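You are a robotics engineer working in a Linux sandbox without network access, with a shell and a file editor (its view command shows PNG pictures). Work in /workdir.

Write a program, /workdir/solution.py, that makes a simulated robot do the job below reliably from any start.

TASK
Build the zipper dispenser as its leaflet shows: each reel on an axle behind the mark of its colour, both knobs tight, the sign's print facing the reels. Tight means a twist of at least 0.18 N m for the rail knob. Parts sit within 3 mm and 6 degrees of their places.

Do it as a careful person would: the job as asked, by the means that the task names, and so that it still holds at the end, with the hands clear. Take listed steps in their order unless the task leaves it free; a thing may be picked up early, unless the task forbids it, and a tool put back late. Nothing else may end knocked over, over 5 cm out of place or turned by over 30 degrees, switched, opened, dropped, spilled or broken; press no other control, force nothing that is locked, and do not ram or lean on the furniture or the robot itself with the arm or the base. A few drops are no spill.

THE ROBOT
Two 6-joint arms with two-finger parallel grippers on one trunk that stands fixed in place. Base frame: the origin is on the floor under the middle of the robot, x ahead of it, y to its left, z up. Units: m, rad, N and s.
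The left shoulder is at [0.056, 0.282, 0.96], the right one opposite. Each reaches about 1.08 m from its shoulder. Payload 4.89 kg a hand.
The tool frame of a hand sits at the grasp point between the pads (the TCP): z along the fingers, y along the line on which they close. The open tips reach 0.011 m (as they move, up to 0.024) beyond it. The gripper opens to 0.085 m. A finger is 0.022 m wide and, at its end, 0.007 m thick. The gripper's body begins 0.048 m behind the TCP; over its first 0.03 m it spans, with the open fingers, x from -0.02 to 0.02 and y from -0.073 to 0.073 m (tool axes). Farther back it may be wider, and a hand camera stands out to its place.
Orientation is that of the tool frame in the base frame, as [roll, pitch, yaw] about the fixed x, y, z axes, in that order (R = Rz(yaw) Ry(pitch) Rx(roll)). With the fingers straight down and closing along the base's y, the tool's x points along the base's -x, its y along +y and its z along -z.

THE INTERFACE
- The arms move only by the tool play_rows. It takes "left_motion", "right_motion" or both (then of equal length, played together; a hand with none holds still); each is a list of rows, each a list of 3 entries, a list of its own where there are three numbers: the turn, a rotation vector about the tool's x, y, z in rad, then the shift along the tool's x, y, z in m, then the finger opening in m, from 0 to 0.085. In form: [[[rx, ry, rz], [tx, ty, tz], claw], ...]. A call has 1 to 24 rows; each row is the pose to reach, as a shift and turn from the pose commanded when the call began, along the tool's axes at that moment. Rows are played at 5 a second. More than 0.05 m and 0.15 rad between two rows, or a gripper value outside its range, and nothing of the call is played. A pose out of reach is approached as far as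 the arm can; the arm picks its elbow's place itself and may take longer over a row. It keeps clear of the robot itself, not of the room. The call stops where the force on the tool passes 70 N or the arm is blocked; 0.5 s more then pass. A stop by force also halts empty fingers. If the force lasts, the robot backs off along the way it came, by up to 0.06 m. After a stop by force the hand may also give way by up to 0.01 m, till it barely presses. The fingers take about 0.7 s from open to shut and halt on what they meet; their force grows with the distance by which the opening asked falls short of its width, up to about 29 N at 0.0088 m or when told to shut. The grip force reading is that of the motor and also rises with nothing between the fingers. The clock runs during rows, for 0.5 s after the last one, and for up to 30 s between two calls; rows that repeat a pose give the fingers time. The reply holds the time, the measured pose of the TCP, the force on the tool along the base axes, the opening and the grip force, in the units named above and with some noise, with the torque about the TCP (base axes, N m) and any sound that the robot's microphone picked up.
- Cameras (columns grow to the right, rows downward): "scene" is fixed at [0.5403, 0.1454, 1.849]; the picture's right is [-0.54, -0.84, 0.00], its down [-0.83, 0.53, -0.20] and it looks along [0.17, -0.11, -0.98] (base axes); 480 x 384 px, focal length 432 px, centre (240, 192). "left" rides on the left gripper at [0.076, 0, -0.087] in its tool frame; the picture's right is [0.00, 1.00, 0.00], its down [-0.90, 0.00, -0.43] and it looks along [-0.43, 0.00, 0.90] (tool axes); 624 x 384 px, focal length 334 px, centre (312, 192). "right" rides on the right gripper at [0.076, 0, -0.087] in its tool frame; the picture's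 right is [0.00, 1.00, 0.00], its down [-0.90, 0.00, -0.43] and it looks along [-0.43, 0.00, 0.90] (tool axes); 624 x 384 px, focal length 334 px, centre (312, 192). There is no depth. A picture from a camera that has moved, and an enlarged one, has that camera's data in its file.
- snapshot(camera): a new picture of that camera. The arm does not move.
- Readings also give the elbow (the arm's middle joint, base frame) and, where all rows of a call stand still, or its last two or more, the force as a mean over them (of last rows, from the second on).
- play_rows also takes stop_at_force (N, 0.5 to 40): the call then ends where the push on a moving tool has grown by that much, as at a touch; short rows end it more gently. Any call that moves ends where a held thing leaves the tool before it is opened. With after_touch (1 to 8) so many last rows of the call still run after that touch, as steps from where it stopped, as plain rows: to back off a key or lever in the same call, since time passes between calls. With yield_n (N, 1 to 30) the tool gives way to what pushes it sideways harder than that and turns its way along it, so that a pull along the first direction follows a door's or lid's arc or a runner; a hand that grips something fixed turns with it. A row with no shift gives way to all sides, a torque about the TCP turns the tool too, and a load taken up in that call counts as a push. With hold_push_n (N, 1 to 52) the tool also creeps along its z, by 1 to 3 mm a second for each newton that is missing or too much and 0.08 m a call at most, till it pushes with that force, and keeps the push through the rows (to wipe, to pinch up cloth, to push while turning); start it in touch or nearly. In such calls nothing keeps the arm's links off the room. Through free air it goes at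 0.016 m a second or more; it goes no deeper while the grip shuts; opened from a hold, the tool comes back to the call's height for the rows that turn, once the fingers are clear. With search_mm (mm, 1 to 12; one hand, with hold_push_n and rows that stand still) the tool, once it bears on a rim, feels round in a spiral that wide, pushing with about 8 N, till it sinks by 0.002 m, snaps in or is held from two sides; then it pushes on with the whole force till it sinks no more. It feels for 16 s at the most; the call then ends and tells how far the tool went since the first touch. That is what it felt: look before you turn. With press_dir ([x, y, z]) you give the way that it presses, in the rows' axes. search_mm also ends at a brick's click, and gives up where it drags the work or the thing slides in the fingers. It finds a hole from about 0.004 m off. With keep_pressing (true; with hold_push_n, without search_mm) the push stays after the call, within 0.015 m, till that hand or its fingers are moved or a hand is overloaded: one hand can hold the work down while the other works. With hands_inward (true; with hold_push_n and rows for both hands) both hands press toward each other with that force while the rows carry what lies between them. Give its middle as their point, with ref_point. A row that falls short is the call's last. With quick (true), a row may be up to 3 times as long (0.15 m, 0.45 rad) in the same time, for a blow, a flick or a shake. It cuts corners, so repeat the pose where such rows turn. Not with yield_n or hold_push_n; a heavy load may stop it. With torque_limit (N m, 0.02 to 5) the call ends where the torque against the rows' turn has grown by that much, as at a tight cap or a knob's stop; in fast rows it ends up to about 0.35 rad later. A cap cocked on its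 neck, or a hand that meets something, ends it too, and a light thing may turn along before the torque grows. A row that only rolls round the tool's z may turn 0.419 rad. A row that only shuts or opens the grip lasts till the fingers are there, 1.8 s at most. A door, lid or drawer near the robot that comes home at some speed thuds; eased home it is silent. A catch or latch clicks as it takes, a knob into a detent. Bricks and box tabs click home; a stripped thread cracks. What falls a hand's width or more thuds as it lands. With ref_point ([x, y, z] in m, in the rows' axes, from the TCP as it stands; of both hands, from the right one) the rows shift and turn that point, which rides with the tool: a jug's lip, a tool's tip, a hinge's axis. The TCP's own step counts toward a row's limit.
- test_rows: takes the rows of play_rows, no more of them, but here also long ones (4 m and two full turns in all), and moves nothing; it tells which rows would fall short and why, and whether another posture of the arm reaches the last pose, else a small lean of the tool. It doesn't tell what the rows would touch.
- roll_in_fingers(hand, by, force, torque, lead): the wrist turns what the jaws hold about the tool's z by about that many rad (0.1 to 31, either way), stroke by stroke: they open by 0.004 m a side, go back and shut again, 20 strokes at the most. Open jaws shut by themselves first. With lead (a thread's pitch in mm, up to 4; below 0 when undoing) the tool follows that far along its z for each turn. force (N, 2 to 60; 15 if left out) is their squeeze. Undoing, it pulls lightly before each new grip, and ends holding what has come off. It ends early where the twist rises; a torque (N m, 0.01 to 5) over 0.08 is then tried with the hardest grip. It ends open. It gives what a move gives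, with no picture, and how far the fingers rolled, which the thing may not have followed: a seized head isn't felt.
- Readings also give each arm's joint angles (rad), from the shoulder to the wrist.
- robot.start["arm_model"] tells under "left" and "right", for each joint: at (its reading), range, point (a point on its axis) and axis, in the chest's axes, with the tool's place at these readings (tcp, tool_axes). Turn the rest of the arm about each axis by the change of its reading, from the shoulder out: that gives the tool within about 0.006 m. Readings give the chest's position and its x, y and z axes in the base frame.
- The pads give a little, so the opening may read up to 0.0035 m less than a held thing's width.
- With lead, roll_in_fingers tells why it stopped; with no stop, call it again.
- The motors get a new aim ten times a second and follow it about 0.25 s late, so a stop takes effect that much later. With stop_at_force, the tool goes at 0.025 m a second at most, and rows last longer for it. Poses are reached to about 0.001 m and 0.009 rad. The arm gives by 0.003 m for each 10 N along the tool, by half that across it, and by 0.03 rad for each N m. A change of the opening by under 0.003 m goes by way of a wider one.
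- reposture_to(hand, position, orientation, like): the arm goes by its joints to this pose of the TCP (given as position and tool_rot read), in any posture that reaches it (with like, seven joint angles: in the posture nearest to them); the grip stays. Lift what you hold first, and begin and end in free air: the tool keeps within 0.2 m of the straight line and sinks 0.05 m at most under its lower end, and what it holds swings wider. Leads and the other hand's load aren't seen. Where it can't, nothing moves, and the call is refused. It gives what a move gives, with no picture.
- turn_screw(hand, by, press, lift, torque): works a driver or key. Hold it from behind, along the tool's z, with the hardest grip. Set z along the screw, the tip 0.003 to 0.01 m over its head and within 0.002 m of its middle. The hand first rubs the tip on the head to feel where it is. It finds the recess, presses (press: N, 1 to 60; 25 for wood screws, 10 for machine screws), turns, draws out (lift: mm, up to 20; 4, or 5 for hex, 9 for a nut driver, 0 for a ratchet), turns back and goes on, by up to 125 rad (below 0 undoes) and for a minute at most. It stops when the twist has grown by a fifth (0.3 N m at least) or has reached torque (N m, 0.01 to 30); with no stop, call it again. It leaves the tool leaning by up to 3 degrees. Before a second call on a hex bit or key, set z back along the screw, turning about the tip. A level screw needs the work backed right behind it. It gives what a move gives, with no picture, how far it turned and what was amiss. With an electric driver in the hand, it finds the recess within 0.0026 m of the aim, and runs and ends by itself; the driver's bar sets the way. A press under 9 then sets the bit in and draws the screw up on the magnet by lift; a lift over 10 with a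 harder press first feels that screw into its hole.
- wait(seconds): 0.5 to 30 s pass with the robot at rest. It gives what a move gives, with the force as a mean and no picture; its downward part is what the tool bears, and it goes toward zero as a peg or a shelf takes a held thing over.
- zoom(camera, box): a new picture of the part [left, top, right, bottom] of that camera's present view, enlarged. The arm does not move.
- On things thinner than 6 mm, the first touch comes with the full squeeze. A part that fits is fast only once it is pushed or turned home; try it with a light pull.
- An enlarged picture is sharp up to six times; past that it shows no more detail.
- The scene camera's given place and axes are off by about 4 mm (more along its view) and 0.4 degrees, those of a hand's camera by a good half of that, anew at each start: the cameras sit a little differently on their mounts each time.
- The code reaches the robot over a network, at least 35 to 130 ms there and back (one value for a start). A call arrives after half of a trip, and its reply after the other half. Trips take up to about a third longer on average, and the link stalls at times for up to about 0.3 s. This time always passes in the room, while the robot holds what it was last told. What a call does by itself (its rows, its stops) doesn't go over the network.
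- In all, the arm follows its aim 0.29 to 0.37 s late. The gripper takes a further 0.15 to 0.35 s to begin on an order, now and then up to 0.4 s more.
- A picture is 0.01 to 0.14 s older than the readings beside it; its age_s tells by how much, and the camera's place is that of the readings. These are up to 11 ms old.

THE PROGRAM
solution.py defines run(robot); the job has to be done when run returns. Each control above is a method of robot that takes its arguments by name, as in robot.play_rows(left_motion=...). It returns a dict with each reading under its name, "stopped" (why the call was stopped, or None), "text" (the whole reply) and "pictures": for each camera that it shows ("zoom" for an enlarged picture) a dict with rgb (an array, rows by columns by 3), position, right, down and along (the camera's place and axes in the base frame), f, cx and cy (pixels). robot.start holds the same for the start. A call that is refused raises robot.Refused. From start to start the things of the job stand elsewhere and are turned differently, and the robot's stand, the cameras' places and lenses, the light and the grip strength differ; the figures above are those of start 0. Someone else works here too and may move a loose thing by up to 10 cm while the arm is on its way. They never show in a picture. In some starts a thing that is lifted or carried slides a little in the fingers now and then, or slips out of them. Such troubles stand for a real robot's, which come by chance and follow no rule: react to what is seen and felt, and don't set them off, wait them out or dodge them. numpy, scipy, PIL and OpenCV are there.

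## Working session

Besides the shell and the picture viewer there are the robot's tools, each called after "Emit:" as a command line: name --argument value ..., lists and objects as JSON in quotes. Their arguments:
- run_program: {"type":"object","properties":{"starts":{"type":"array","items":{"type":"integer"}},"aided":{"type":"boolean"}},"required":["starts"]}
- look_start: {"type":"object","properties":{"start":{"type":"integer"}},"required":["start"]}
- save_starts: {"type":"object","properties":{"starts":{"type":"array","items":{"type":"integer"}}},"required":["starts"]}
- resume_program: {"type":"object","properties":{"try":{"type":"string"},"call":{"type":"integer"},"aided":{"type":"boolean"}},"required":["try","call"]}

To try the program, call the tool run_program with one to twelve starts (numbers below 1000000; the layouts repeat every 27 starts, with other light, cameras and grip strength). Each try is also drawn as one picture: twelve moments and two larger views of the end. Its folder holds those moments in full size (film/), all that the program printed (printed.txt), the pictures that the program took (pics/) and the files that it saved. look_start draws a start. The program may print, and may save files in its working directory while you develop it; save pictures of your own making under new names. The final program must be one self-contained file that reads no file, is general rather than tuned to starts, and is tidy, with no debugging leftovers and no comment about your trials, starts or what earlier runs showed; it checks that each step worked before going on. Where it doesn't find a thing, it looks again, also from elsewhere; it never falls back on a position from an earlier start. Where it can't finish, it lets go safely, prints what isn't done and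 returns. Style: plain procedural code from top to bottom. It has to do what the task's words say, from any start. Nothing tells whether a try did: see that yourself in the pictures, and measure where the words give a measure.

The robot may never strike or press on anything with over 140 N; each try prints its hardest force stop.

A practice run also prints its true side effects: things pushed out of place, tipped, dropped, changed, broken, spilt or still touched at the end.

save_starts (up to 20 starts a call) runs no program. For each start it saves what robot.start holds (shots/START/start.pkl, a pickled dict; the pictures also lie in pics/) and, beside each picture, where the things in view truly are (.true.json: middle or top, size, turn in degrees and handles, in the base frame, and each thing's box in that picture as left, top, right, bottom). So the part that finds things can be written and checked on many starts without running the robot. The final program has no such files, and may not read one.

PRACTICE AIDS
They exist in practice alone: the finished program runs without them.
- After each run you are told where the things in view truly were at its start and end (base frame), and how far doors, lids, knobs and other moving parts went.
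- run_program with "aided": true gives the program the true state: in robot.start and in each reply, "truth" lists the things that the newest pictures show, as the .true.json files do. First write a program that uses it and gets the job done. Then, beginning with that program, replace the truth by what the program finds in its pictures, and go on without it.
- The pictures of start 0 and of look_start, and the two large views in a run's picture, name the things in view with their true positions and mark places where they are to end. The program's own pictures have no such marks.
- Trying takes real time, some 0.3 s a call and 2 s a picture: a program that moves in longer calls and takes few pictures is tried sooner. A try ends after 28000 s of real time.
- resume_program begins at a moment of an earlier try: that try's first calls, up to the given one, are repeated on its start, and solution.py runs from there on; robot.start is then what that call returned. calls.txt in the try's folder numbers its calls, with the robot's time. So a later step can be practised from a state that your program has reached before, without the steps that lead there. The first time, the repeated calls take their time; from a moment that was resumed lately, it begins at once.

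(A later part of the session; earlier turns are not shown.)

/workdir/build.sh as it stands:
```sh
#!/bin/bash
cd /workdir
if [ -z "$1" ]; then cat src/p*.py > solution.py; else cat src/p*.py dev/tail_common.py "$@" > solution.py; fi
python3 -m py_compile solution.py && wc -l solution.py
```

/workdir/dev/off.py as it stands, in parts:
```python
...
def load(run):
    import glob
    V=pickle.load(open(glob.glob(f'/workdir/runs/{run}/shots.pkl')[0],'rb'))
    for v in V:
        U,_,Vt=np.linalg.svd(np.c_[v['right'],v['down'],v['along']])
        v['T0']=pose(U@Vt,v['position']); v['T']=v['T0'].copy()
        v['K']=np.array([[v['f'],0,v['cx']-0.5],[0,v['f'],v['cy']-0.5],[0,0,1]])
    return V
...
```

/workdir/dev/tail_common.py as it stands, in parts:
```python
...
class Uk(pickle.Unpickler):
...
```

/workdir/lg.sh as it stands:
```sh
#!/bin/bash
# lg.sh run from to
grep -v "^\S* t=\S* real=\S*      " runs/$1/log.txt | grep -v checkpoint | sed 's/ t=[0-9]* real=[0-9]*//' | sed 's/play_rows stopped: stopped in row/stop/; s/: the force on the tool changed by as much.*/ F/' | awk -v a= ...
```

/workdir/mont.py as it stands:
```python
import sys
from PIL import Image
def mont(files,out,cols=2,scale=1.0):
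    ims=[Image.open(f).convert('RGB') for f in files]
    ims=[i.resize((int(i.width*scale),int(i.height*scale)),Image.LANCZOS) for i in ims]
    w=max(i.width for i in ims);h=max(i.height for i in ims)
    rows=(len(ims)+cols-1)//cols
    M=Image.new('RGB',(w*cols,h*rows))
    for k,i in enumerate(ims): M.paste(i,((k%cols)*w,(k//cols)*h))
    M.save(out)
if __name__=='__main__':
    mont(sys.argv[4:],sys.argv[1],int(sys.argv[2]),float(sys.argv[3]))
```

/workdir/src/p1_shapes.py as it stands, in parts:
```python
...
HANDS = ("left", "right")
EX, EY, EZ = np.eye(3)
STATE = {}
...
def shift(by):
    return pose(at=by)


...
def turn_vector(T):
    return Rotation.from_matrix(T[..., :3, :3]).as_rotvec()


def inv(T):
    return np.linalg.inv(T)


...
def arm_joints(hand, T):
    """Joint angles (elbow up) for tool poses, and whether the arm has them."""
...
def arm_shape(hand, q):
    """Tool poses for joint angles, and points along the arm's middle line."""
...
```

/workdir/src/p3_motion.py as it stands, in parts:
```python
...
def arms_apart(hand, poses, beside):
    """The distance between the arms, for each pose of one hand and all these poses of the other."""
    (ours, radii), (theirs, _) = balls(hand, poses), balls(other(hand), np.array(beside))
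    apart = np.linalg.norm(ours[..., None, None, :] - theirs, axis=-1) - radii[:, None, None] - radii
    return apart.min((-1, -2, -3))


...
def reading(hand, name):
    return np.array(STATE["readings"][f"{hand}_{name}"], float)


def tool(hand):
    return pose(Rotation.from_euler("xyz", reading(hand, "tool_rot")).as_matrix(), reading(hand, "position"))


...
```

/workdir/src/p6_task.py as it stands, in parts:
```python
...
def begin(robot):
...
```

Emit:
run_program --starts '[1,3,7,8,9,10,11]' --aided true

```text
start 1: the program ran to its end; ended at 2034 s after 806 calls; force stops 0; side effects: none; picture: runs/020_start1/film.png
truly, at the start (base frame, m): slotted upright middle [1.035, -0.314, 0.781], turned 148.0 degrees; slotted upright middle [0.987, -0.389, 0.781], turned 164.0 degrees; slotted upright middle [0.86, -0.407, 0.791], turned -16.0 degrees; slotted upright middle [0.652, -0.191, 0.781], turned 14.0 degrees; slotted upright middle [0.77, -0.426, 0.79], turned 58.0 degrees; reel axle middle [0.703, 0.308, 0.767], turned 180.0 degrees; black zipper tape reel middle [0.794, 0.198, 0.791], turned 180.0 degrees; reel axle middle [0.703, 0.218, 0.767], turned 180.0 degrees; pink zipper tape reel middle [0.912, 0.318, 0.791], turned 180.0 degrees; reel axle middle [0.697, -0.242, 0.767], turned 180.0 degrees; teal zipper tape reel middle [0.794, 0.318, 0.791], turned 180.0 degrees; reel axle middle [0.697, -0.332, 0.767], turned 180.0 degrees; yellow zipper tape reel middle [0.912, 0.198, 0.791], turned 180.0 degrees; guide rail middle [0.707, -0.027, 0.756], turned -90.0 degrees; header sign middle [0.944, -0.297, 0.828], turned -90.0 degrees; rail knob middle [0.704, 0.153, 0.759], turned -90.0 degrees
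truly, at the end (base frame, m): slotted upright middle [0.863, -0.139, 0.796], turned 90.0 degrees; slotted upright middle [0.864, -0.083, 0.796], turned -90.0 degrees; slotted upright middle [0.865, 0.029, 0.796], turned 90.0 degrees; slotted upright middle [0.864, 0.085, 0.796], turned -90.0 degrees; slotted upright middle [0.864, -0.027, 0.796], turned 90.0 degrees; reel axle middle [0.864, 0.057, 0.821], turned 1.0 degrees; black zipper tape reel middle [0.864, 0.057, 0.82], turned 0.0 degrees; reel axle middle [0.864, 0.002, 0.821], turned -1.0 degrees; pink zipper tape reel middle [0.864, 0.002, 0.82], turned -1.0 degrees; reel axle middle [0.864, -0.054, 0.821], turned 0.0 degrees; teal zipper tape reel middle [0.864, -0.054, 0.82], turned 0.0 degrees; reel axle middle [0.864, -0.11, 0.821], turned 179.0 degrees; yellow zipper tape reel middle [0.864, -0.111, 0.82], turned 0.0 degrees; guide rail middle [0.787, -0.026, 0.778], turned -90.0 degrees; header sign middle [0.92, -0.027, 0.831], turned -90.0 degrees; rail knob middle [0.789, 0.101, 0.795], turned -118.0 degrees
Trying again: there is no way for the sign
The dispenser is built.

start 3: the program ran to its end; ended at 2477 s after 1017 calls; force stops 0; side effects: none; picture: runs/020_start3/film.png
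truly, at the start (base frame, m): slotted upright middle [0.939, 0.01, 0.781], turned 6.0 degrees; slotted upright middle [0.655, -0.291, 0.79], turned 86.0 degrees; slotted upright middle [0.915, -0.071, 0.79], turned -168.0 degrees; slotted upright middle [0.727, -0.351, 0.781], turned -85.0 degrees; slotted upright middle [0.955, -0.177, 0.781], turned -52.0 degrees; reel axle middle [0.653, 0.408, 0.767], turned 180.0 degrees; black zipper tape reel middle [0.744, 0.298, 0.791], turned 180.0 degrees; reel axle middle [0.653, 0.318, 0.767], turned 180.0 degrees; pink zipper tape reel middle [0.863, 0.418, 0.791], turned 180.0 degrees; reel axle middle [0.647, -0.142, 0.767], turned 180.0 degrees; teal zipper tape reel middle [0.745, 0.418, 0.791], turned 180.0 degrees; reel axle middle [0.647, -0.232, 0.767], turned 180.0 degrees; yellow zipper tape reel middle [0.862, 0.298, 0.791], turned 180.0 degrees; guide rail middle [0.657, 0.073, 0.756], turned -90.0 degrees; header sign middle [0.894, -0.197, 0.828], turned -90.0 degrees; rail knob middle [0.661, 0.241, 0.759], turned -88.0 degrees
truly, at the end (base frame, m): slotted upright middle [0.809, 0.069, 0.796], turned 89.0 degrees; slotted upright middle [0.81, 0.181, 0.796], turned 89.0 degrees; slotted upright middle [0.808, 0.013, 0.796], turned -91.0 degrees; slotted upright middle [0.81, 0.125, 0.796], turned 89.0 degrees; slotted upright middle [0.808, -0.043, 0.796], turned -91.0 degrees; reel axle middle [0.811, 0.154, 0.821], turned 0.0 degrees; black zipper tape reel middle [0.811, 0.153, 0.82], turned 180.0 degrees; reel axle middle [0.81, 0.098, 0.821], turned 179.0 degrees; pink zipper tape reel middle [0.81, 0.096, 0.82], turned 179.0 degrees; reel axle middle [0.808, 0.041, 0.821], turned 179.0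 degrees; teal zipper tape reel middle [0.808, 0.041, 0.82], turned 179.0 degrees; yellow zipper tape reel middle [0.808, -0.014, 0.82], turned 180.0 degrees; guide rail middle [0.734, 0.07, 0.778], turned -91.0 degrees; header sign middle [0.865, 0.068, 0.831], turned -91.0 degrees; rail knob middle [0.735, 0.198, 0.795], turned -166.0 degrees; rail knob middle [0.731, -0.058, 0.795], turned -93.0 degrees
Looking the bench over again: the right arm stopped on its way: out of reach
Trying again: the sign doesn't sit in its place
The dispenser is built.

start 7: the program ran to its end; ended at 1092 s after 634 calls; force stops 0; side effects: none; picture: runs/020_start7/film.png
truly, at the start (base frame, m): slotted upright middle [0.953, -0.28, 0.781], turned 70.0 degrees; slotted upright middle [0.707, -0.446, 0.781], turned 94.0 degrees; slotted upright middle [0.957, -0.034, 0.754], turned -125.0 degrees; slotted upright middle [0.717, -0.232, 0.792], turned -90.0 degrees; slotted upright middle [0.862, -0.364, 0.788], turned 170.0 degrees; reel axle middle [0.653, 0.308, 0.767], turned 180.0 degrees; black zipper tape reel middle [0.744, 0.198, 0.791], turned 180.0 degrees; reel axle middle [0.653, 0.218, 0.767], turned 180.0 degrees; pink zipper tape reel middle [0.862, 0.318, 0.791], turned 180.0 degrees; reel axle middle [0.647, -0.242, 0.767], turned 180.0 degrees; teal zipper tape reel middle [0.744, 0.318, 0.791], turned 180.0 degrees; reel axle middle [0.647, -0.332, 0.767], turned 180.0 degrees; yellow zipper tape reel middle [0.862, 0.198, 0.791], turned 180.0 degrees; guide rail middle [0.657, -0.027, 0.756], turned -90.0 degrees; header sign middle [0.897, -0.297, 0.828], turned -90.0 degrees; rail knob middle [0.654, 0.153, 0.759], turned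 -90.0 degrees
truly, at the end (base frame, m): slotted upright middle [0.953, -0.28, 0.781], turned 70.0 degrees; slotted upright middle [0.816, 0.122, 0.796], turned -90.0 degrees; slotted upright middle [0.957, -0.034, 0.754], turned -125.0 degrees; slotted upright middle [0.815, 0.066, 0.796], turned -90.0 degrees; slotted upright middle [1.006, -0.375, 0.781], turned -150.0 degrees; reel axle middle [0.653, 0.308, 0.767], turned 180.0 degrees; black zipper tape reel middle [0.744, 0.198, 0.791], turned 180.0 degrees; reel axle middle [0.653, 0.218, 0.767], turned 180.0 degrees; pink zipper tape reel middle [0.862, 0.318, 0.791], turned 180.0 degrees; reel axle middle [0.647, -0.242, 0.767], turned 180.0 degrees; teal zipper tape reel middle [0.744, 0.318, 0.791], turned 180.0 degrees; reel axle middle [0.647, -0.332, 0.767], turned 180.0 degrees; yellow zipper tape reel middle [0.862, 0.198, 0.791], turned 180.0 degrees; guide rail middle [0.657, -0.027, 0.756], turned -90.0 degrees; header sign middle [0.897, -0.296, 0.828], turned -90.0 degrees; rail knob middle [0.654, 0.153, 0.759], turned -90.0 degrees
Looking the bench over again: the upright isn't in the fingers
Looking the bench over again: something is in the upright's way
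Looking the bench over again: something is in the upright's way
Not done: upright 2, upright 3, upright 4, upright 5, rail, knob 1, knob 2, reel 1, reel 2, reel 3, reel 4, sign

start 8: the program ran to its end; ended at 2255 s after 994 calls; force stops 0; side effects: none; picture: runs/020_start8/film.png
truly, at the start (base frame, m): slotted upright middle [0.891, -0.316, 0.79], turned -90.0 degrees; slotted upright middle [0.747, -0.079, 0.786], turned -89.0 degrees; slotted upright middle [0.753, -0.347, 0.758], turned -90.0 degrees; slotted upright middle [0.658, -0.3, 0.79], turned 175.0 degrees; slotted upright middle [0.717, -0.197, 0.792], turned -90.0 degrees; reel axle middle [0.653, 0.408, 0.767], turned 180.0 degrees; black zipper tape reel middle [0.744, 0.298, 0.791], turned 180.0 degrees; reel axle middle [0.653, 0.318, 0.767], turned 180.0 degrees; pink zipper tape reel middle [0.863, 0.418, 0.791], turned 180.0 degrees; reel axle middle [0.647, -0.142, 0.767], turned 180.0 degrees; teal zipper tape reel middle [0.745, 0.418, 0.791], turned 180.0 degrees; reel axle middle [0.647, -0.232, 0.767], turned 180.0 degrees; yellow zipper tape reel middle [0.862, 0.298, 0.791], turned 180.0 degrees; guide rail middle [0.602, -0.083, 0.747], turned 93.0 degrees; header sign middle [0.894, -0.197, 0.828], turned -90.0 degrees; rail knob middle [0.654, 0.253, 0.759], turned -90.0 degrees
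truly, at the end (base frame, m): slotted upright middle [0.812, 0.017, 0.796], turned -90.0 degrees; slotted upright middle [0.813, 0.185, 0.796], turned -90.0 degrees; slotted upright middle [0.813, -0.039, 0.796], turned -90.0 degrees; slotted upright middle [0.813, 0.073, 0.796], turned -90.0 degrees; slotted upright middle [0.813, 0.129, 0.796], turned -90.0 degrees; reel axle middle [0.812, 0.156, 0.821], turned 180.0 degrees; black zipper tape reel middle [0.813, 0.157, 0.82], turned 0.0 degrees; reel axle middle [0.814, 0.1, 0.821], turned -180.0 degrees; pink zipper tape reel middle [0.814, 0.101, 0.82], turned 180.0 degrees; reel axle middle [0.813, 0.045, 0.821], turned 0.0 degrees; teal zipper tape reel middle [0.813, 0.045, 0.82], turned -180.0 degrees; yellow zipper tape reel middle [0.812, -0.011, 0.82], turned 0.0 degrees; guide rail middle [0.737, 0.073, 0.778], turned 90.0 degrees; header sign middle [0.869, 0.073, 0.831], turned -90.0 degrees; rail knob middle [0.737, 0.201, 0.795], turned -73.0 degrees; rail knob middle [0.737, -0.055, 0.795], turned -88.0 degrees
Looking the bench over again: the left arm stopped on its way: out of reach
Trying again: the axle doesn't go in
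The dispenser is built.

start 9: the program ran to its end; ended at 748 s after 386 calls; force stops 0; side effects: none; picture: runs/020_start9/film.png
truly, at the start (base frame, m): slotted upright middle [0.706, -0.363, 0.781], turned -105.0 degrees; slotted upright middle [0.802, -0.197, 0.792], turned -90.0 degrees; slotted upright middle [0.945, -0.201, 0.781], turned -9.0 degrees; slotted upright middle [0.861, -0.126, 0.787], turned 177.0 degrees; slotted upright middle [0.717, -0.197, 0.792], turned -90.0 degrees; reel axle middle [0.653, 0.408, 0.767], turned 180.0 degrees; black zipper tape reel middle [0.744, 0.298, 0.791], turned 180.0 degrees; reel axle middle [0.653, 0.318, 0.767], turned 180.0 degrees; pink zipper tape reel middle [0.863, 0.418, 0.791], turned 180.0 degrees; reel axle middle [0.647, -0.142, 0.767], turned 180.0 degrees; teal zipper tape reel middle [0.745, 0.418, 0.791], turned 180.0 degrees; reel axle middle [0.647, -0.232, 0.767], turned 180.0 degrees; yellow zipper tape reel middle [0.862, 0.298, 0.791], turned 180.0 degrees; guide rail middle [0.657, 0.073, 0.756], turned -90.0 degrees; header sign middle [0.897, -0.197, 0.828], turned -90.0 degrees; rail knob middle [0.654, 0.253, 0.759], turned -90.0 degrees
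truly, at the end (base frame, m): slotted upright middle [0.814, 0.074, 0.796], turned -90.0 degrees; slotted upright middle [0.814, 0.129, 0.796], turned -90.0 degrees; slotted upright middle [0.814, -0.038, 0.796], turned 90.0 degrees; slotted upright middle [0.814, 0.018, 0.796], turned -90.0 degrees; slotted upright middle [0.814, 0.186, 0.796], turned -90.0 degrees; reel axle middle [0.653, 0.408, 0.767], turned 180.0 degrees; black zipper tape reel middle [0.745, 0.298, 0.791], turned 180.0 degrees; reel axle middle [0.653, 0.318, 0.767], turned 180.0 degrees; pink zipper tape reel middle [0.863, 0.418, 0.791], turned 180.0 degrees; reel axle middle [0.647, -0.142, 0.767], turned 180.0 degrees; teal zipper tape reel middle [0.745, 0.418, 0.791], turned 180.0 degrees; reel axle middle [0.647, -0.232, 0.767], turned 180.0 degrees; yellow zipper tape reel middle [0.863, 0.298, 0.791], turned 180.0 degrees; guide rail middle [0.738, 0.074, 0.778], turned -90.0 degrees; header sign middle [0.897, -0.198, 0.828], turned -90.0 degrees; rail knob middle [0.738, 0.202, 0.801], turned -87.0 degrees
Looking the bench over again: the right arm stopped on its way: out of reach
Looking the bench over again: the right arm stopped on its way: out of reach
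Looking the bench over again: the right arm stopped on its way: out of reach
Not done: knob 1, knob 2, reel 1, reel 2, reel 3, reel 4, sign

start 10: the program ran to its end; ended at 1391 s after 722 calls; force stops 0; side effects: none; picture: runs/020_start10/film.png
truly, at the start (base frame, m): slotted upright middle [0.802, -0.359, 0.781], turned 125.0 degrees; slotted upright middle [0.964, 0.059, 0.757], turned 172.0 degrees; slotted upright middle [0.69, -0.402, 0.752], turned -73.0 degrees; slotted upright middle [0.851, -0.271, 0.791], turned -100.0 degrees; slotted upright middle [0.952, -0.242, 0.781], turned -120.0 degrees; reel axle middle [0.653, 0.408, 0.767], turned 180.0 degrees; black zipper tape reel middle [0.744, 0.298, 0.791], turned 180.0 degrees; reel axle middle [0.653, 0.318, 0.767], turned 180.0 degrees; pink zipper tape reel middle [0.863, 0.418, 0.791], turned 180.0 degrees; reel axle middle [0.646, -0.142, 0.767], turned 0.0 degrees; teal zipper tape reel middle [0.745, 0.418, 0.791], turned 180.0 degrees; reel axle middle [0.646, -0.232, 0.767], turned 0.0 degrees; yellow zipper tape reel middle [0.862, 0.298, 0.791], turned 180.0 degrees; guide rail middle [0.657, 0.073, 0.756], turned -90.0 degrees; header sign middle [0.894, -0.197, 0.828], turned -90.0 degrees; rail knob middle [0.654, 0.253, 0.759], turned -90.0 degrees
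truly, at the end (base frame, m): slotted upright middle [0.814, 0.129, 0.796], turned -90.0 degrees; slotted upright middle [0.672, 0.548, 0.752], turned -120.0 degrees; slotted upright middle [0.813, 0.073, 0.796], turned 90.0 degrees; slotted upright middle [0.814, 0.185, 0.796], turned -90.0 degrees; slotted upright middle [0.813, 0.016, 0.796], turned -90.0 degrees; reel axle middle [0.653, 0.408, 0.767], turned 180.0 degrees; black zipper tape reel middle [0.744, 0.298, 0.791], turned 180.0 degrees; reel axle middle [0.653, 0.318, 0.767], turned 180.0 degrees; pink zipper tape reel middle [0.863, 0.418, 0.791], turned 180.0 degrees; reel axle middle [0.646, -0.142, 0.767], turned 0.0 degrees; teal zipper tape reel middle [0.745, 0.418, 0.791], turned 180.0 degrees; reel axle middle [0.646, -0.232, 0.767], turned 0.0 degrees; yellow zipper tape reel middle [0.862, 0.298, 0.791], turned 180.0 degrees; guide rail middle [0.657, 0.073, 0.756], turned -90.0 degrees; header sign middle [0.895, -0.197, 0.828], turned -90.0 degrees; rail knob middle [0.654, 0.253, 0.759], turned -90.0 degrees
Trying again: the fingers met something at the upright
Looking the bench over again: no such part is to be seen where it can be gripped
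Looking the bench over again: no such part is to be seen where it can be gripped
Looking the bench over again: no such part is to be seen where it can be gripped
Not done: upright 5, rail, knob 1, knob 2, reel 1, reel 2, reel 3, reel 4, sign

start 11: the program ran to its end; ended at 1883 s after 768 calls; force stops 0; side effects: none; picture: runs/020_start11/film.png
truly, at the start (base frame, m): slotted upright middle [0.718, -0.351, 0.781], turned -115.0 degrees; slotted upright middle [0.857, -0.326, 0.79], turned -173.0 degrees; slotted upright middle [0.964, -0.208, 0.781], turned -19.0 degrees; slotted upright middle [0.717, -0.132, 0.792], turned -90.0 degrees; slotted upright middle [0.644, -0.348, 0.781], turned -174.0 degrees; reel axle middle [0.653, 0.408, 0.767], turned 180.0 degrees; black zipper tape reel middle [0.744, 0.298, 0.791], turned 180.0 degrees; reel axle middle [0.653, 0.318, 0.767], turned 180.0 degrees; pink zipper tape reel middle [0.863, 0.418, 0.791], turned 180.0 degrees; reel axle middle [0.647, -0.142, 0.767], turned 180.0 degrees; teal zipper tape reel middle [0.745, 0.418, 0.791], turned 180.0 degrees; reel axle middle [0.647, -0.232, 0.767], turned 180.0 degrees; yellow zipper tape reel middle [0.862, 0.298, 0.791], turned 180.0 degrees; guide rail middle [0.683, 0.063, 0.756], turned 93.0 degrees; header sign middle [0.894, -0.197, 0.828], turned -90.0 degrees; rail knob middle [0.654, 0.253, 0.759], turned -90.0 degrees
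truly, at the end (base frame, m): slotted upright middle [0.811, 0.013, 0.796], turned -88.0 degrees; slotted upright middle [0.809, 0.069, 0.796], turned -87.0 degrees; slotted upright middle [0.814, -0.043, 0.796], turned 92.0 degrees; slotted upright middle [0.805, 0.182, 0.796], turned -89.0 degrees; slotted upright middle [0.807, 0.125, 0.796], turned -88.0 degrees; reel axle middle [0.809, 0.096, 0.821], turned -177.0 degrees; black zipper tape reel middle [0.806, 0.152, 0.82], turned -178.0 degrees; reel axle middle [0.806, 0.154, 0.821], turned -178.0 degrees; pink zipper tape reel middle [0.809, 0.096, 0.82], turned -177.0 degrees; teal zipper tape reel middle [0.811, 0.041, 0.82], turned -178.0 degrees; yellow zipper tape reel middle [0.813, -0.015, 0.82], turned 3.0 degrees; guide rail middle [0.733, 0.066, 0.778], turned 92.0 degrees; header sign middle [0.865, 0.071, 0.831], turned -88.0 degrees; rail knob middle [0.728, 0.194, 0.795], turned 90.0 degrees; rail knob middle [0.739, -0.061, 0.795], turned -93.0 degrees
The dispenser is built.
```

```bash
cd /workdir; ./lg.sh 020_start9 330 400 200 | grep -v refit; grep -h "out of reach" runs/020_start*/log.txt | cut -c1-100; ls runs/020_start9 | grep "^ck" | tr '\n' ' '
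```

```text
[333]  fingers check_grip rail  n 444 sup 0.62 w 16.0 moved [-0.2 -0.2  0.4] [-0.   0.2 -0.1] off square 0.3 cpu 3
[336]  fingers check_grip rail  n 47 sup 0.71 w 16.0 moved [-0.1 -0.4  0.3] [ 0.1 -0.3 -0.2] off square 0.5 cpu 0
[339]   wander right 4 margin 10 cpu 0.3
[343]   wander right 4 margin 10 cpu 0.3
[346]  fingers take_aim rail  n 210 sup 0.78 w 16.0 moved [ 0.  -0.1  1.6] [ 0.   0.2 -0.2] off square 0.3 l 0.72 [-0.6 -0.3  0.2] r 0.54 [-0.7  0.1  0. ] r 0.74 [-1.  -0.6 -0. ] cpu 1
[350]   push left 0.1 [-1.1  1.4  7. ] [-40. 100. -40.]
[352]   let go left
[354] ===== fit_knob ((-65, 128, 0),)
[359] inspect True knob [653.5 253.  757.9] tilt 0.0 yaw 0.0 sup 0.69 cpu 3.2
[359]   plan_move cost 0.43 cpu 0
[359] plan left cost 0.43 w 25  z pick [  -0.   -0. -100.] z place [  -0.    0. -100.] tcp in part [ 0.   0.  31.6] to [737.8 201.3 784.3] skew 0
[365]  picked, width 26.1 force [0.1 0.5 0.3]
[367]  fingers check_grip knob  n 38 sup 0.60 w 26.1 moved [-0.8  0.4  0.2] [-0.  -0.1 -0. ] off square 0.2 cpu 0
[369]  fingers check_grip knob  n 38 sup 0.62 w 26.1 moved [-0.5  0.4 -0.1] [-0. -0. -0.] off square 0.2 cpu 0
[376] TROUBLE the right arm stopped on its way: out of reach
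[376] ===== clear_hands ()
[377] TROUBLE the right arm stopped on its way: out of reach
[378]     stop 5 (left hand) F
[380]   let go left
[381]   wander right 4 margin 10 cpu 0.2
[382] TROUBLE the right arm stopped on its way: out of reach
[382] ===== clear_hands ()
[382]   wander right 4 margin 10 cpu 0.1
[383] TROUBLE the right arm stopped on its way: out of reach
[383] ===== clear_hands ()
[383]   wander right 3 margin 10 cpu 0.2
[384] TROUBLE the right arm stopped on its way: out of reach
[384] ===== clear_hands ()
[384]   wander right 3 margin 10 cpu 0.1
[386] END 6
[374 t=769 real=1228] TROUBLE the right arm stopped on its way: out of reach
[274 t=498 real=846] TROUBLE the left arm stopped on its way: out of reach
[376 t=721 real=1153] TROUBLE the right arm stopped on its way: out of reach
[377 t=722 real=1157] TROUBLE the right arm stopped on its way: out of reach
[382 t=734 real=1175] TROUBLE the right arm stopped on its way: out of reach
[383 t=736 real=1179] TROUBLE the right arm stopped on its way: out of reach
[384 t=738 real=1183] TROUBLE the right arm stopped on its way: out of reach
ck_161_upright.pkl ck_192_upright.pkl ck_223_upright.pkl ck_251_upright.pkl ck_281_upright.pkl ck_29_clear_hands.pkl ck_313_rail.pkl ck_354_knob.pkl ck_376_clear_hands.pkl ck_382_clear_hands.pkl ck_383_clear_hands.pkl ck_384_clear_hands.pkl 
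```

```bash
cd /workdir; ./lg.sh 020_start7 180 700 180 | grep -v "refit\|push left"
```

```text
[183] survey 72 cpu 125
[183] ===== fit_upright ((11, 112, 0),)
[188] inspect True upright [ 707.4 -445.9  776.1] tilt 0.1 yaw 3.8 sup 0.81 cpu 0.8
[188]   plan_move cost 0.38 cpu 1
[188] plan right cost 0.38 w 50  z pick [  2.4 -34.  -94. ] z place [ -0.   34.2 -94. ] tcp in part [-0.  -2.5 53. ] to [814.1  85.5 770.6] skew 0
[195]  picked, width 49.9 force [ 0.2  0.  -0.3]
[197]  fingers check_grip upright  n 122 sup 0.76 w 49.9 moved [-0.4  0.6 -0.2] [ 0.   0.5 -0. ] off square 0.8 cpu 0
[200]  fingers check_grip upright  n 123 sup 0.80 w 49.9 moved [-1.2 -0.2  0.2] [-0.1  0.4 -0.1] off square 0.6 cpu 0
[205]  fingers take_aim upright  n 265 sup 0.86 w 49.9 moved [-0.8  0.2 -0.2] [ 0.  -0.3 -0.2] off square 0.1 r 0.85 [0.1 0.  0.6] l 0.81 [-0.4  0.8 -0.5] cpu 0
[211]   let go right
[213] ===== fit_upright ((11, 56, 0),)
[218] inspect True upright [ 717.6 -231.8  787.4] tilt 0.1 yaw -179.7 sup 0.78 cpu 0.9
[218]   plan_move cost 0.23 cpu 1
[218] plan right cost 0.23 w 50  z pick [  0.1  17.3 -98.5] z place [ -0.   17.4 -98.5] tcp in part [ 0.   3.  51.2] to [814.2  29.5 770.6] skew 0
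[224]  picked, width 50.0 force [-0.3 -0.1 -0.6]
[226]  fingers check_grip upright  n 116 sup 0.83 w 50.0 moved [-0.5  0.1  0.2] [ 0.  1. -0.] off square 1.1 cpu 0
[228]  fingers check_grip upright SLIPPED n 52 sup 0.53 w 50.0 moved [-22.5  -0.1   8.2] [ -0.3 -42.9  -0.3] off square 42.9 cpu 1
[233]  fingers check_grip upright SLIPPED n 196 sup 0.77 w 50.0 moved [36.1  0.  19.6] [-0.1 44.8 -0.3] off square 44.9 cpu 3
[236]  fingers check_grip upright SLIPPED n 114 sup 0.67 w 50.0 moved [7.6 0.1 3.4] [-0.1  5.9  0. ] off square 50.8 cpu 0
[241]  fingers check_grip upright SLIPPED n 459 sup 0.72 w 50.0 moved [ 3.7 -0.3  1.8] [-0.2  2.2 -0.1] off square 47.1 cpu 0
[248]  fingers take_aim upright  n 290 sup 0.79 w 50.0 moved [ 0.6  0.4 -1.1] [-0.   0.4 -0.2] off square 47.6 r 0.69 [ 0.1 -0.   0.5] l 0.73 [-0.3  0.8 -0.1] cpu 1
[251]     stop 11 (right hand): the held thing left the tool; the commanded pose is now the measured one
[251] TROUBLE the upright isn't in the fingers
[251] ===== clear_hands ()
[251] TROUBLE the upright isn't in the fingers
[252]     stop 7 (right hand) F
[254]   let go right
[256] ===== clear_hands ()
[412] survey 73 cpu 127
[412] ===== fit_upright ((11, 56, 0),)
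[419] inspect False upright [793.4  27.8 813.8] tilt 92.1 yaw 55.7 sup 0.37 cpu 5.8
[424] inspect True upright [ 861.4 -363.1  784.2] tilt 25.4 yaw 80.4 sup 0.83 cpu 0.8
[424]   plan_move cost 0.94 cpu 0
[424] plan right cost 0.94 w 50  z pick [ 24.9  -4.  -96.8] z place [ -0.   64.3 -76.6] tcp in part [  0.  -13.8  32.4] to [813.9  28.5 770.6] skew 0
[430]  picked, width 50.3 force [-0.5  0.3  0.5]
[432]  fingers check_grip upright  n 65 sup 0.68 w 50.3 moved [-0.   0.3  0.2] [-0.   0.1  0. ] off square 0.2 cpu 0
[435]  fingers check_grip upright  n 64 sup 0.72 w 50.3 moved [ 0.1 -0.2  0.1] [ 0.   0.2 -0. ] off square 0.3 cpu 0
[437]     stop 2 (right hand) F
[438] TROUBLE something is in the upright's way
[438] ===== clear_hands ()
[441]  fingers check_grip upright  n 64 sup 0.77 w 50.3 moved [ 0.6  0.2 -0.2] [-0.1 -0.4  0.1] off square 0.6 cpu 0
[445]     stop 7 (right hand) F
[447]   let go right
[448] ===== clear_hands ()
[604] survey 73 cpu 146
[604] ===== fit_upright ((11, 56, 0),)
[609] inspect True upright [ 696.2 -502.   776.7] tilt 0.2 yaw 60.5 sup 0.82 cpu 0.7
[609]   plan_move cost 0.19 cpu 0
[609] plan right cost 0.19 w 50  z pick [ 15.4  -8.6 -98.4] z place [  0.   17.4 -98.5] tcp in part [ 0.  -3.  51.2] to [812.6  48.4 770.6] skew 0
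[616]  picked, width 50.0 force [ 0.1 -0.2 -0.9]
[618]  fingers check_grip upright  n 119 sup 0.83 w 50.0 moved [-0.   0.3 -0. ] [ 0.1  0.3 -0.1] off square 0.3 cpu 0
[621]  fingers check_grip upright  n 118 sup 0.76 w 50.0 moved [-0.5 -0.2 -0. ] [ 0.1  0.6 -0. ] off square 0.6 cpu 0
[623]     stop 6 (right hand) F
[624] TROUBLE something is in the upright's way
[624] ===== clear_hands ()
[627]  fingers check_grip upright  n 117 sup 0.83 w 50.0 moved [-0.5  0.3  0.2] [ 0.2  0.4 -0.1] off square 0.5 cpu 0
[631]     stop 8 (right hand) F
[633]   let go right
[634] ===== clear_hands ()
[634] END 1
```

```bash
cd /workdir; cat > /tmp/t1.py <<'E'
exec(open('/workdir/dev/vt.py').read())
np.set_printoptions(precision=3)
for ck in ['020_start9/ck_376_clear_hands','020_start9/ck_382_clear_hands','020_start9/ck_384_clear_hands','020_start3/ck_374_clear_hands','020_start8/ck_274_clear_hands']:
    Uk.memo_.clear()
    class Uk2(Uk):
        def persistent_load(s,f): return None if f.endswith('.pkl') else Uk.persistent_load(s,f)
    STATE.clear();STATE.update(Uk2(open('/workdir/runs/'+ck+'.pkl','rb')).load())
    print('==',ck)
    for h in HANDS: print(h,tool(h)[:3,3],'z',tool(h)[:3,2],'q',arm_joints(h,tool(h))[0],'read',reading(h,'joint angles'),'elbow',reading(h,'elbow'))
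    print('apart',arms_apart('right',tool('right'),[tool('left')]))
    print(STATE['readings']['text'][:420])
E
python3 /tmp/t1.py
```

```text
== 020_start9/ck_376_clear_hands
left [0.738 0.202 0.832] z [-0.     0.004 -1.   ] q [0.123 0.691 1.455 2.145 1.574 0.123] read [0.122 0.691 0.    1.454 2.145 1.574 0.122] elbow [0.329 0.381 1.285]
right [0.565 0.237 0.844] z [ 0.887 -0.221 -0.405] q [ 1.007  1.118  1.185  2.921  2.622 -2.177] read [ 1.007  1.119  0.     1.185  2.922  2.62  -2.18 ] elbow [ 0.258 -0.09   1.144]
apart 0.06992285665519565
t: 720.8
left_position: [0.7382, 0.2022, 0.8322]
left_tool_rot: [3.138, 0.0, -3.141]
left_ft_force: [-0.5, 0.7, -1.1]
left_moment: [-0.01, -0.02, 0.01]
left_grip_width: 0.0261
left_finger_force: 34.5
left_joint angles: [0.122, 0.691, 0.0, 1.454, 2.145, 1.574, 0.122]
left_elbow: [0.3285, 0.3814, 1.2853]
right_position: [0.5647, 0.2366, 0.8436]
right_tool_rot: [-2.965, -1.147, -0.437]
right_ft_force: [-0.3, 0.6, 0.0]
r
== 020_start9/ck_382_clear_hands
left [0.4   0.3   1.119] z [-0.     0.002 -1.   ] q [-0.042 -0.379  1.933  1.554  1.572 -0.041] read [-0.042 -0.379  0.     1.932  1.553  1.573 -0.042] elbow [-0.095  0.404  1.356]
right [0.565 0.237 0.844] z [ 0.887 -0.219 -0.406] q [ 1.007  1.117  1.186  2.92   2.62  -2.176] read [ 1.007  1.117  0.     1.185  2.922  2.62  -2.178] elbow [ 0.258 -0.09   1.144]
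apart 0.08203457920561544
t: 733.7
left_position: [0.4, 0.3005, 1.1195]
left_tool_rot: [3.14, 0.0, -3.141]
left_ft_force: [0.6, 0.0, -0.9]
left_moment: [-0.03, 0.0, 0.0]
left_grip_width: 0.038
left_finger_force: 0.0
left_joint angles: [-0.042, -0.379, 0.0, 1.932, 1.553, 1.573, -0.042]
left_elbow: [-0.0953, 0.4035, 1.3559]
right_position: [0.5647, 0.2369, 0.8438]
right_tool_rot: [-2.963, -1.145, -0.438]
right_ft_force: [0.2, -0.2, 0.7]
right_m
== 020_start9/ck_384_clear_hands
left [0.4   0.3   1.119] z [-0.     0.002 -1.   ] q [-0.042 -0.379  1.933  1.554  1.572 -0.041] read [-0.04  -0.379  0.     1.932  1.553  1.573 -0.042] elbow [-0.095  0.404  1.356]
right [0.571 0.225 0.839] z [ 0.879 -0.244 -0.41 ] q [ 0.994  1.113  1.202  2.905  2.625 -2.114] read [ 0.995  1.114  0.     1.201  2.902  2.627 -2.112] elbow [ 0.264 -0.097  1.147]
apart 0.08261340675096304
t: 737.9
left_position: [0.4001, 0.3004, 1.1195]
left_tool_rot: [3.14, 0.0, -3.141]
left_ft_force: [0.0, -0.5, -0.3]
left_moment: [-0.01, 0.0, 0.0]
left_grip_width: 0.038
left_finger_force: 0.1
left_joint angles: [-0.04, -0.379, 0.0, 1.932, 1.553, 1.573, -0.042]
left_elbow: [-0.0953, 0.4035, 1.3559]
right_position: [0.5711, 0.2249, 0.8389]
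right_tool_rot: [-2.895, -1.134, -0.542]
right_ft_force: [-0.5, -1.0, -0.3]
ri
== 020_start3/ck_374_clear_hands
left [0.739 0.2   0.835] z [-0.004 -0.002 -1.   ] q [0.124 0.692 1.444 2.133 1.569 0.124] read [0.124 0.691 0.    1.445 2.135 1.567 0.124] elbow [0.329 0.379 1.29 ]
right [0.603 0.241 0.83 ] z [ 0.887 -0.304 -0.348] q [ 0.983  1.239  0.994  2.834  2.705 -2.28 ] read [ 0.983  1.239  0.     0.993  2.834  2.705 -2.279] elbow [ 0.28  -0.084  1.097]
apart 0.056707374422689805
t: 769.3
left_position: [0.7393, 0.1999, 0.8345]
left_tool_rot: [-3.14, -0.004, -3.141]
left_ft_force: [0.1, -0.1, 1.3]
left_moment: [-0.03, 0.01, -0.02]
left_grip_width: 0.0262
left_finger_force: 35.8
left_joint angles: [0.124, 0.691, 0.0, 1.445, 2.135, 1.567, 0.124]
left_elbow: [0.3292, 0.3785, 1.2897]
right_position: [0.6034, 0.2408, 0.8295]
right_tool_rot: [2.979, -1.21, -0.157]
right_ft_force: [0.4, -0.3, 0.1]
r
== 020_start8/ck_274_clear_hands
left [0.542 0.557 1.038] z [-0.289  0.838 -0.463] q [-0.125  0.243  1.823  1.69   2.621 -1.979] read [-0.124  0.243  0.     1.824  1.689  2.621 -1.977] elbow [0.164 0.427 1.373]
right [0.814 0.015 0.848] z [ 0.001  0.17  -0.985] q [0.323 1.017 0.819 1.892 1.409 1.893] read [0.323 1.018 0.    0.819 1.892 1.41  1.894] elbow [ 0.399 -0.3    1.183]
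apart 0.2746029004541262
t: 498.1
left_position: [0.5425, 0.5571, 1.0375]
left_tool_rot: [-2.184, -0.637, 0.729]
left_ft_force: [0.3, 0.1, 0.2]
left_moment: [0.0, -0.02, 0.01]
left_grip_width: 0.0626
left_finger_force: 0.0
left_joint angles: [-0.124, 0.243, 0.0, 1.824, 1.689, 2.621, -1.977]
left_elbow: [0.1638, 0.4273, 1.3728]
left hand out of reach, approached as far as the arm can: row 21 (row 21: the arm would meet the robot's body; short
```

```bash
cd /workdir; cat > /tmp/t1.py <<'E'
exec(open('/workdir/dev/vt.py').read())
np.set_printoptions(precision=3)
for ck in ['020_start9/ck_376_clear_hands','020_start9/ck_382_clear_hands','020_start9/ck_384_clear_hands','020_start3/ck_374_clear_hands','020_start8/ck_274_clear_hands','019_start5/ck_960_clear_hands']:
    Uk.memo_.clear()
    class Uk2(Uk):
        def persistent_load(s,f): return None if f.endswith('.pkl') else Uk.persistent_load(s,f)
    STATE.clear();STATE.update(Uk2(open('/workdir/runs/'+ck+'.pkl','rb')).load())
    print('==',ck)
    print([l for l in STATE['readings']['text'].split('\n') if 'reach' in l])
    h='left' if 'start8' in ck else 'right'
    q=arm_joints(h,tool(h))[0];print(q);print(arm_shape(h,q)[1].T)
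print(STATE['robot'])
E
python3 /tmp/t1.py; python3 mont.py /tmp/a.png 2 0.6 runs/020_start9/film/*1[01]* runs/020_start3/film/*0[45]* 2>&1 | tail -1; ls runs/020_start9/film
```

```text
== 020_start9/ck_376_clear_hands
["right hand out of reach, approached as far as the arm can: row 18 (row 18: the arm would meet the robot's body; short by 0.013 m and 0.087 rad)"]
[ 1.007  1.118  1.185  2.921  2.622 -2.177]
[[ 0.264  0.303  0.342  0.381  0.42   0.151  0.363  0.298  0.328  0.332  0.385]
 [-0.097 -0.035  0.026  0.088  0.149 -0.025  0.185  0.207  0.256  0.294  0.281]
 [ 1.146  1.08   1.015  0.949  0.884  1.146  0.884  0.872  0.913  0.95   0.925]]
== 020_start9/ck_382_clear_hands
["right hand out of reach, approached as far as the arm can: row 1 (row 1: the arm would meet the robot's body; short by 0.008 m and 0.035 rad)"]
[ 1.007  1.117  1.186  2.92   2.62  -2.176]
[[ 0.264  0.303  0.342  0.381  0.42   0.151  0.363  0.298  0.328  0.332  0.386]
 [-0.097 -0.035  0.026  0.088  0.149 -0.025  0.185  0.207  0.255  0.294  0.281]
 [ 1.146  1.081  1.015  0.95   0.884  1.146  0.884  0.873  0.913  0.95   0.926]]
== 020_start9/ck_384_clear_hands
["right hand out of reach, approached as far as the arm can: row 2 (row 2: the arm would meet the robot's body; short by 0.018 m and 0.07 rad)"]
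[ 0.994  1.113  1.202  2.905  2.625 -2.114]
[[ 0.268  0.307  0.347  0.386  0.425  0.156  0.369  0.304  0.336  0.341  0.394]
 [-0.101 -0.04   0.02   0.081  0.141 -0.027  0.178  0.2    0.249  0.289  0.274]
 [ 1.148  1.082  1.015  0.949  0.883  1.148  0.883  0.871  0.91   0.946  0.922]]
== 020_start3/ck_374_clear_hands
["right hand out of reach, approached as far as the arm can: row 20 (row 20: the arm would meet the robot's body; short by 0.008 m and 0.052 rad)"]
[ 0.983  1.239  0.994  2.834  2.705 -2.28 ]
[[ 0.283  0.326  0.369  0.412  0.455  0.172  0.399  0.334  0.366  0.371  0.424]
 [-0.086 -0.021  0.043  0.107  0.171 -0.011  0.209  0.232  0.28   0.321  0.302]
 [ 1.098  1.038  0.978  0.918  0.857  1.098  0.857  0.846  0.886  0.921  0.9  ]]
== 020_start8/ck_274_clear_hands
["left hand out of reach, approached as far as the arm can: row 21 (row 21: the arm would meet the robot's body; short by 0.015 m and 0.14 rad)"]
[-0.125  0.243  1.823  1.69   2.621 -1.979]
[[0.161 0.247 0.332 0.418 0.504 0.178 0.512 0.502 0.566 0.618 0.601]
 [0.433 0.443 0.454 0.465 0.476 0.3   0.409 0.34  0.349 0.338 0.388]
 [1.373 1.326 1.279 1.233 1.186 1.373 1.186 1.194 1.168 1.159 1.131]]
== 019_start5/ck_960_clear_hands
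['right hand out of reach, approached as far as the arm can: row 9 (row 9: the arm would meet the other arm; short by 0.023 m and 0.052 rad)']
[1.042 0.865 1.214 2.679 2.3   2.369]
[[ 0.223  0.266  0.309  0.353  0.396  0.107  0.338  0.272  0.301  0.306  0.353]
 [-0.141 -0.067  0.007  0.081  0.155 -0.073  0.189  0.208  0.258  0.293  0.295]
 [ 1.236  1.188  1.14   1.093  1.045  1.236  1.045  1.034  1.073  1.114  1.077]]
None
00_0s.png
01_30s.png
02_73s.png
03_97s.png
04_120s.png
05_155s.png
06_219s.png
07_299s.png
08_375s.png
09_466s.png
10_645s.png
11_748s.png
```

```bash
cd /workdir; cat > /tmp/probe.py <<'E'
def run(robot):
    begin(robot)
    hand='right'
    def test(poses):
        steps=inv(STATE['aim'][hand])@np.array(poses)
        rows=[[a.tolist(),b.tolist(),0.085] for a,b in zip(turn_vector(steps),steps[:,:3,3])]
        return robot.test_rows(right_motion=rows)
    q0=arm_joints(hand,tool(hand))[0]
    r=test([tool(hand)@shift(0.01*EZ)]);print({k:v for k,v in r.items()})
    shown=0
    f=open('probe.txt','w')
    for bend in (1.7,2.9):
      for roll in np.arange(-2.8,2.9,0.7):
        for end in (3.0,0.15):
            a=np.array([0.0,0.3,1.5,bend,1.57,roll]);b=a.copy();b[4]=end
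            qs=np.vstack([np.linspace(q0,a,7)[1:],np.linspace(a+(b-a)*0.5,b,18)])
            t=time.time()
            try: r=test(arm_shape(hand,qs)[0])
            except robot.Refused as e: r={'text':'REFUSED '+str(e)}
            print(bend,round(roll,1),end,round(time.time()-t,1),r['text'],file=f,flush=True)
E
./build.sh /tmp/probe.py
```

```text
2403 solution.py
```

Emit:
run_program --starts '[0]' --aided true

```text
start 0: the program ran to its end; ended at 3 s after 37 calls; force stops 0; side effects: none; picture: runs/021_start0/film.png
truly, at the start (base frame, m): slotted upright middle [0.724, -0.367, 0.781], turned 57.0 degrees; slotted upright middle [0.813, -0.349, 0.781], turned 94.0 degrees; slotted upright middle [0.938, -0.091, 0.781], turned -18.0 degrees; slotted upright middle [0.608, 0.055, 0.781], turned 8.0 degrees; slotted upright middle [0.647, -0.321, 0.79], turned 159.0 degrees; reel axle middle [0.653, 0.408, 0.767], turned 180.0 degrees; black zipper tape reel middle [0.744, 0.298, 0.791], turned 180.0 degrees; reel axle middle [0.653, 0.318, 0.767], turned 180.0 degrees; pink zipper tape reel middle [0.863, 0.418, 0.791], turned 180.0 degrees; reel axle middle [0.647, -0.142, 0.767], turned 180.0 degrees; teal zipper tape reel middle [0.745, 0.418, 0.791], turned 180.0 degrees; reel axle middle [0.647, -0.232, 0.767], turned 180.0 degrees; yellow zipper tape reel middle [0.862, 0.298, 0.791], turned 180.0 degrees; guide rail middle [0.657, 0.073, 0.756], turned -90.0 degrees; header sign middle [0.894, -0.197, 0.828], turned -90.0 degrees; rail knob middle [0.654, 0.253, 0.759], turned -90.0 degrees
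truly, at the end (base frame, m): slotted upright middle [0.724, -0.367, 0.781], turned 57.0 degrees; slotted upright middle [0.813, -0.349, 0.781], turned 94.0 degrees; slotted upright middle [0.938, -0.091, 0.781], turned -18.0 degrees; slotted upright middle [0.608, 0.055, 0.781], turned 8.0 degrees; slotted upright middle [0.647, -0.321, 0.79], turned 159.0 degrees; reel axle middle [0.653, 0.408, 0.767], turned 180.0 degrees; black zipper tape reel middle [0.744, 0.298, 0.791], turned 180.0 degrees; reel axle middle [0.653, 0.318, 0.767], turned 180.0 degrees; pink zipper tape reel middle [0.863, 0.418, 0.791], turned 180.0 degrees; reel axle middle [0.647, -0.142, 0.767], turned 180.0 degrees; teal zipper tape reel middle [0.745, 0.418, 0.791], turned 180.0 degrees; reel axle middle [0.647, -0.232, 0.767], turned 180.0 degrees; yellow zipper tape reel middle [0.862, 0.298, 0.791], turned 180.0 degrees; guide rail middle [0.657, 0.073, 0.756], turned -90.0 degrees; header sign middle [0.894, -0.197, 0.828], turned -90.0 degrees; rail knob middle [0.654, 0.253, 0.759], turned -90.0 degrees
{'stopped': None, 'text': 'every row is in reach', 'every row is in reach': '', 'truth': [{'name': 'slotted upright', 'centre': [0.724, -0.367, 0.781], 'size': [0.024, 0.05, 0.082], 'yaw': 57.0, 'tilt': 0, 'foot_top_z': [0.74, 0.822]}, {'name': 'slotted upright', 'centre': [0.813, -0.349, 0.781], 'size': [0.024, 0.05, 0.082], 'yaw': 94.0, 'tilt': 0, 'foot_top_z': [0.74, 0.822]}, {'name': 'slotted upright', 'centre': [0.938, -0.091, 0.781], 'size': [0.024, 0.05, 0.082], 'yaw': -18.0, 'tilt': 0, 'foot_top_z': [0.74, 0.822]}, {'name': 'slotted upright', 'centre': [0.608, 0.055, 0.781], 'size': [0.024, 0.05, 0.082], 'yaw': 8.0, 'tilt': 0, 'foot_top_z': [0.74, 0.822]}, {'name': 'slotted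 upright', 'centre': [0.647, -0.321, 0.79], 'size': [0.024, 0.05, 0.082], 'yaw': 159.0, 'tilt': 0, 'foot_top_z': [0.749, 0.831]}, {'name': 'reel axle', 'centre': [0.653, 0.408, 0.767], 'size': [0.012, 0.012, 0.049], 'yaw': 180.0, 'tilt': 90, 'foot_top_z': [0.761, 0.773]}, {'name': 'black zipper tape reel', 'centre': [0.744, 0.298, 0.791], 'size': [0.084, 0.084, 0.026], 'yaw': 180.0, 'tilt': 90, 'foot_top_z': [0.747, 0.835]}, {'name': 'reel axle', 'centre': [0.653, 0.318, 0.767], 'size': [0.012, 0.012, 0.049], 'yaw': 180.0, 'tilt': 90, 'foot_top_z': [0.761, 0.773]}, {'name': 'pink zipper tape reel', 'centre': [0.863, 0.418, 0.791], 'size': [0.084, 0.084, 0.026], 'yaw': 180.0, 'tilt': 90, 'foot_top_z': [0.747, 0.835]}, {'name': 'reel axle', 'centre': [0.647, -0.142, 0.767], 'size': [0.012, 0.012, 0.049], 'yaw': 180.0, 'tilt': 90, 'foot_top_z': [0.761, 0.773]}, {'name': 'teal zipper tape reel', 'centre': [0.745, 0.418, 0.791], 'size': [0.084, 0.084, 0.026], 'yaw': 180.0, 'tilt': 90, 'foot_top_z': [0.747, 0.835]}, {'name': 'reel axle', 'centre': [0.647, -0.232, 0.767], 'size': [0.012, 0.012, 0.049], 'yaw': 180.0, 'tilt': 90, 'foot_top_z': [0.761, 0.773]}, {'name': 'yellow zipper tape reel', 'centre': [0.862, 0.298, 0.791], 'size': [0.084, 0.084, 0.026], 'yaw': 180.0, 'tilt': 90, 'foot_top_z': [0.747, 0.835]}, {'name': 'guide rail', 'centre': [0.657, 0.073, 0.756], 'size': [0.28, 0.016, 0.014], 'yaw': -90.0, 'tilt': 0, 'foot_top_z': [0.749, 0.763]}, {'name': 'header sign', 'centre': [0.894, -0.197, 0.828], 'size': [0.16, 0.005, 0.15], 'yaw': -90.0, 'tilt': 3, 'foot_top_z': [0.753, 0.903]}, {'name': 'rail knob', 'centre': [0.654, 0.253, 0.759], 'size': [0.026, 0.026, 0.02], 'yaw': -90.0, 'tilt': 0, 'foot_top_z': [0.749, 0.769]}], 'pictures': {}}
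```

```bash
cd /workdir; cut -c1-330 runs/021_start0/probe.txt | sed 's/the arm would meet the robot.s body/BODY/g; s/short by//g' | cut -c1-200
```

```text
1.7 -2.8 3.0 0.1 every row is in reach
1.7 -2.8 0.15 0.1 every row is in reach
1.7 -2.1 3.0 0.3 right hand would fall short: row 14, 15, 16, 17, 18, 19, 20, 21, 22, 23, 24 (row 14: BODY;  0.004 m and 0.017 rad; another posture of the arm reaches the last pose)
1.7 -2.1 0.15 0.1 every row is in reach
1.7 -1.4 3.0 0.2 right hand would fall short: row 18, 19, 20, 21, 22, 23, 24 (row 18: BODY;  0.004 m and 0.017 rad; no clear posture reaches the last pose from here; it does with the tool turned by [-
1.7 -1.4 0.15 0.1 every row is in reach
1.7 -0.7 3.0 0.1 every row is in reach
1.7 -0.7 0.15 0.1 every row is in reach
1.7 0.0 3.0 0.1 every row is in reach
1.7 0.0 0.15 0.1 every row is in reach
1.7 0.7 3.0 0.3 right hand would fall short: row 14, 15, 16, 17, 18, 19, 20, 21, 22, 23, 24 (row 14: BODY;  0.004 m and 0.017 rad; no clear posture reaches the last pose from here; it does with the to
1.7 0.7 0.15 0.1 every row is in reach
1.7 1.4 3.0 0.2 right hand would fall short: row 15, 16, 17, 18, 19, 20, 21, 22, 23, 24 (row 15: BODY;  0.004 m and 0.017 rad; no clear posture reaches the last pose from here; it does with the tool t
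1.7 1.4 0.15 0.1 every row is in reach
1.7 2.1 3.0 0.1 right hand would fall short: row 23, 24 (row 23: BODY;  0.013 m and 0.052 rad; no clear posture reaches the last pose from here; it does with the tool turned by [0.105, 0.035, -0.244] 
1.7 2.1 0.15 0.1 every row is in reach
1.7 2.8 3.0 0.1 every row is in reach
1.7 2.8 0.15 0.1 every row is in reach
2.9 -2.8 3.0 0.1 right hand would fall short: row 24 (row 24: joint 5 at its end (1 is at the shoulder);  0.007 m and 0.035 rad; no clear posture reaches the last pose from here; it does with the tool
2.9 -2.8 0.15 0.3 right hand would fall short: row 7 (row 7: joint 3 at its end (1 is at the shoulder);  0.122 m and 4.206 rad; another posture of the arm reaches the last pose)
2.9 -2.1 3.0 0.2 right hand would fall short: row 14, 15, 16, 17, 18, 19, 20, 21, 22, 23, 24 (row 14: BODY;  0.004 m and 0.017 rad; no clear posture reaches the last pose from here; it does with the t
2.9 -2.1 0.15 0.1 every row is in reach
2.9 -1.4 3.0 0.2 right hand would fall short: row 18, 19, 20, 21, 22, 23, 24 (row 18: BODY;  0.011 m and 0.052 rad; no clear posture reaches the last pose from here; it does with the tool turned by [0
2.9 -1.4 0.15 0.1 every row is in reach
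2.9 -0.7 3.0 0.1 right hand would fall short: row 24 (row 24: joint 5 at its end (1 is at the shoulder);  0.006 m and 0.035 rad; no clear posture reaches the last pose from here; it does with the tool
2.9 -0.7 0.15 0.1 every row is in reach
2.9 0.0 3.0 0.1 right hand would fall short: row 24 (row 24: joint 5 at its end (1 is at the shoulder);  0.006 m and 0.035 rad; no clear posture reaches the last pose from here; it does with the tool 
2.9 0.0 0.15 0.1 every row is in reach
2.9 0.7 3.0 0.2 right hand would fall short: row 15, 16, 17, 18, 19, 20, 21, 22, 23, 24 (row 15: BODY;  0.012 m and 0.052 rad; no clear posture reaches the last pose from here; it does with the tool t
2.9 0.7 0.15 0.1 every row is in reach
2.9 1.4 3.0 0.2 right hand would fall short: row 15, 16, 17, 18, 19, 20, 21, 22, 23, 24 (row 15: BODY;  0.009 m and 0.035 rad; no clear posture reaches the last pose from here; it does with the tool t
2.9 1.4 0.15 0.1 every row is in reach
2.9 2.1 3.0 0.2 right hand would fall short: row 22, 23, 24 (row 22: BODY;  0.01 m and 0.035 rad; no clear posture reaches the last pose from here; it does with the tool turned by [0.262, 0.035, 0.017
2.9 2.1 0.15 0.1 every row is in reach
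2.9 2.8 3.0 0.3 right hand would fall short: row 7, 24 (row 7: joint 3 at its end (1 is at the shoulder);  0.114 m and 3.91 rad; no clear posture reaches the last pose from here; it does with the tool
2.9 2.8 0.15 0.1 every row is in reach
```

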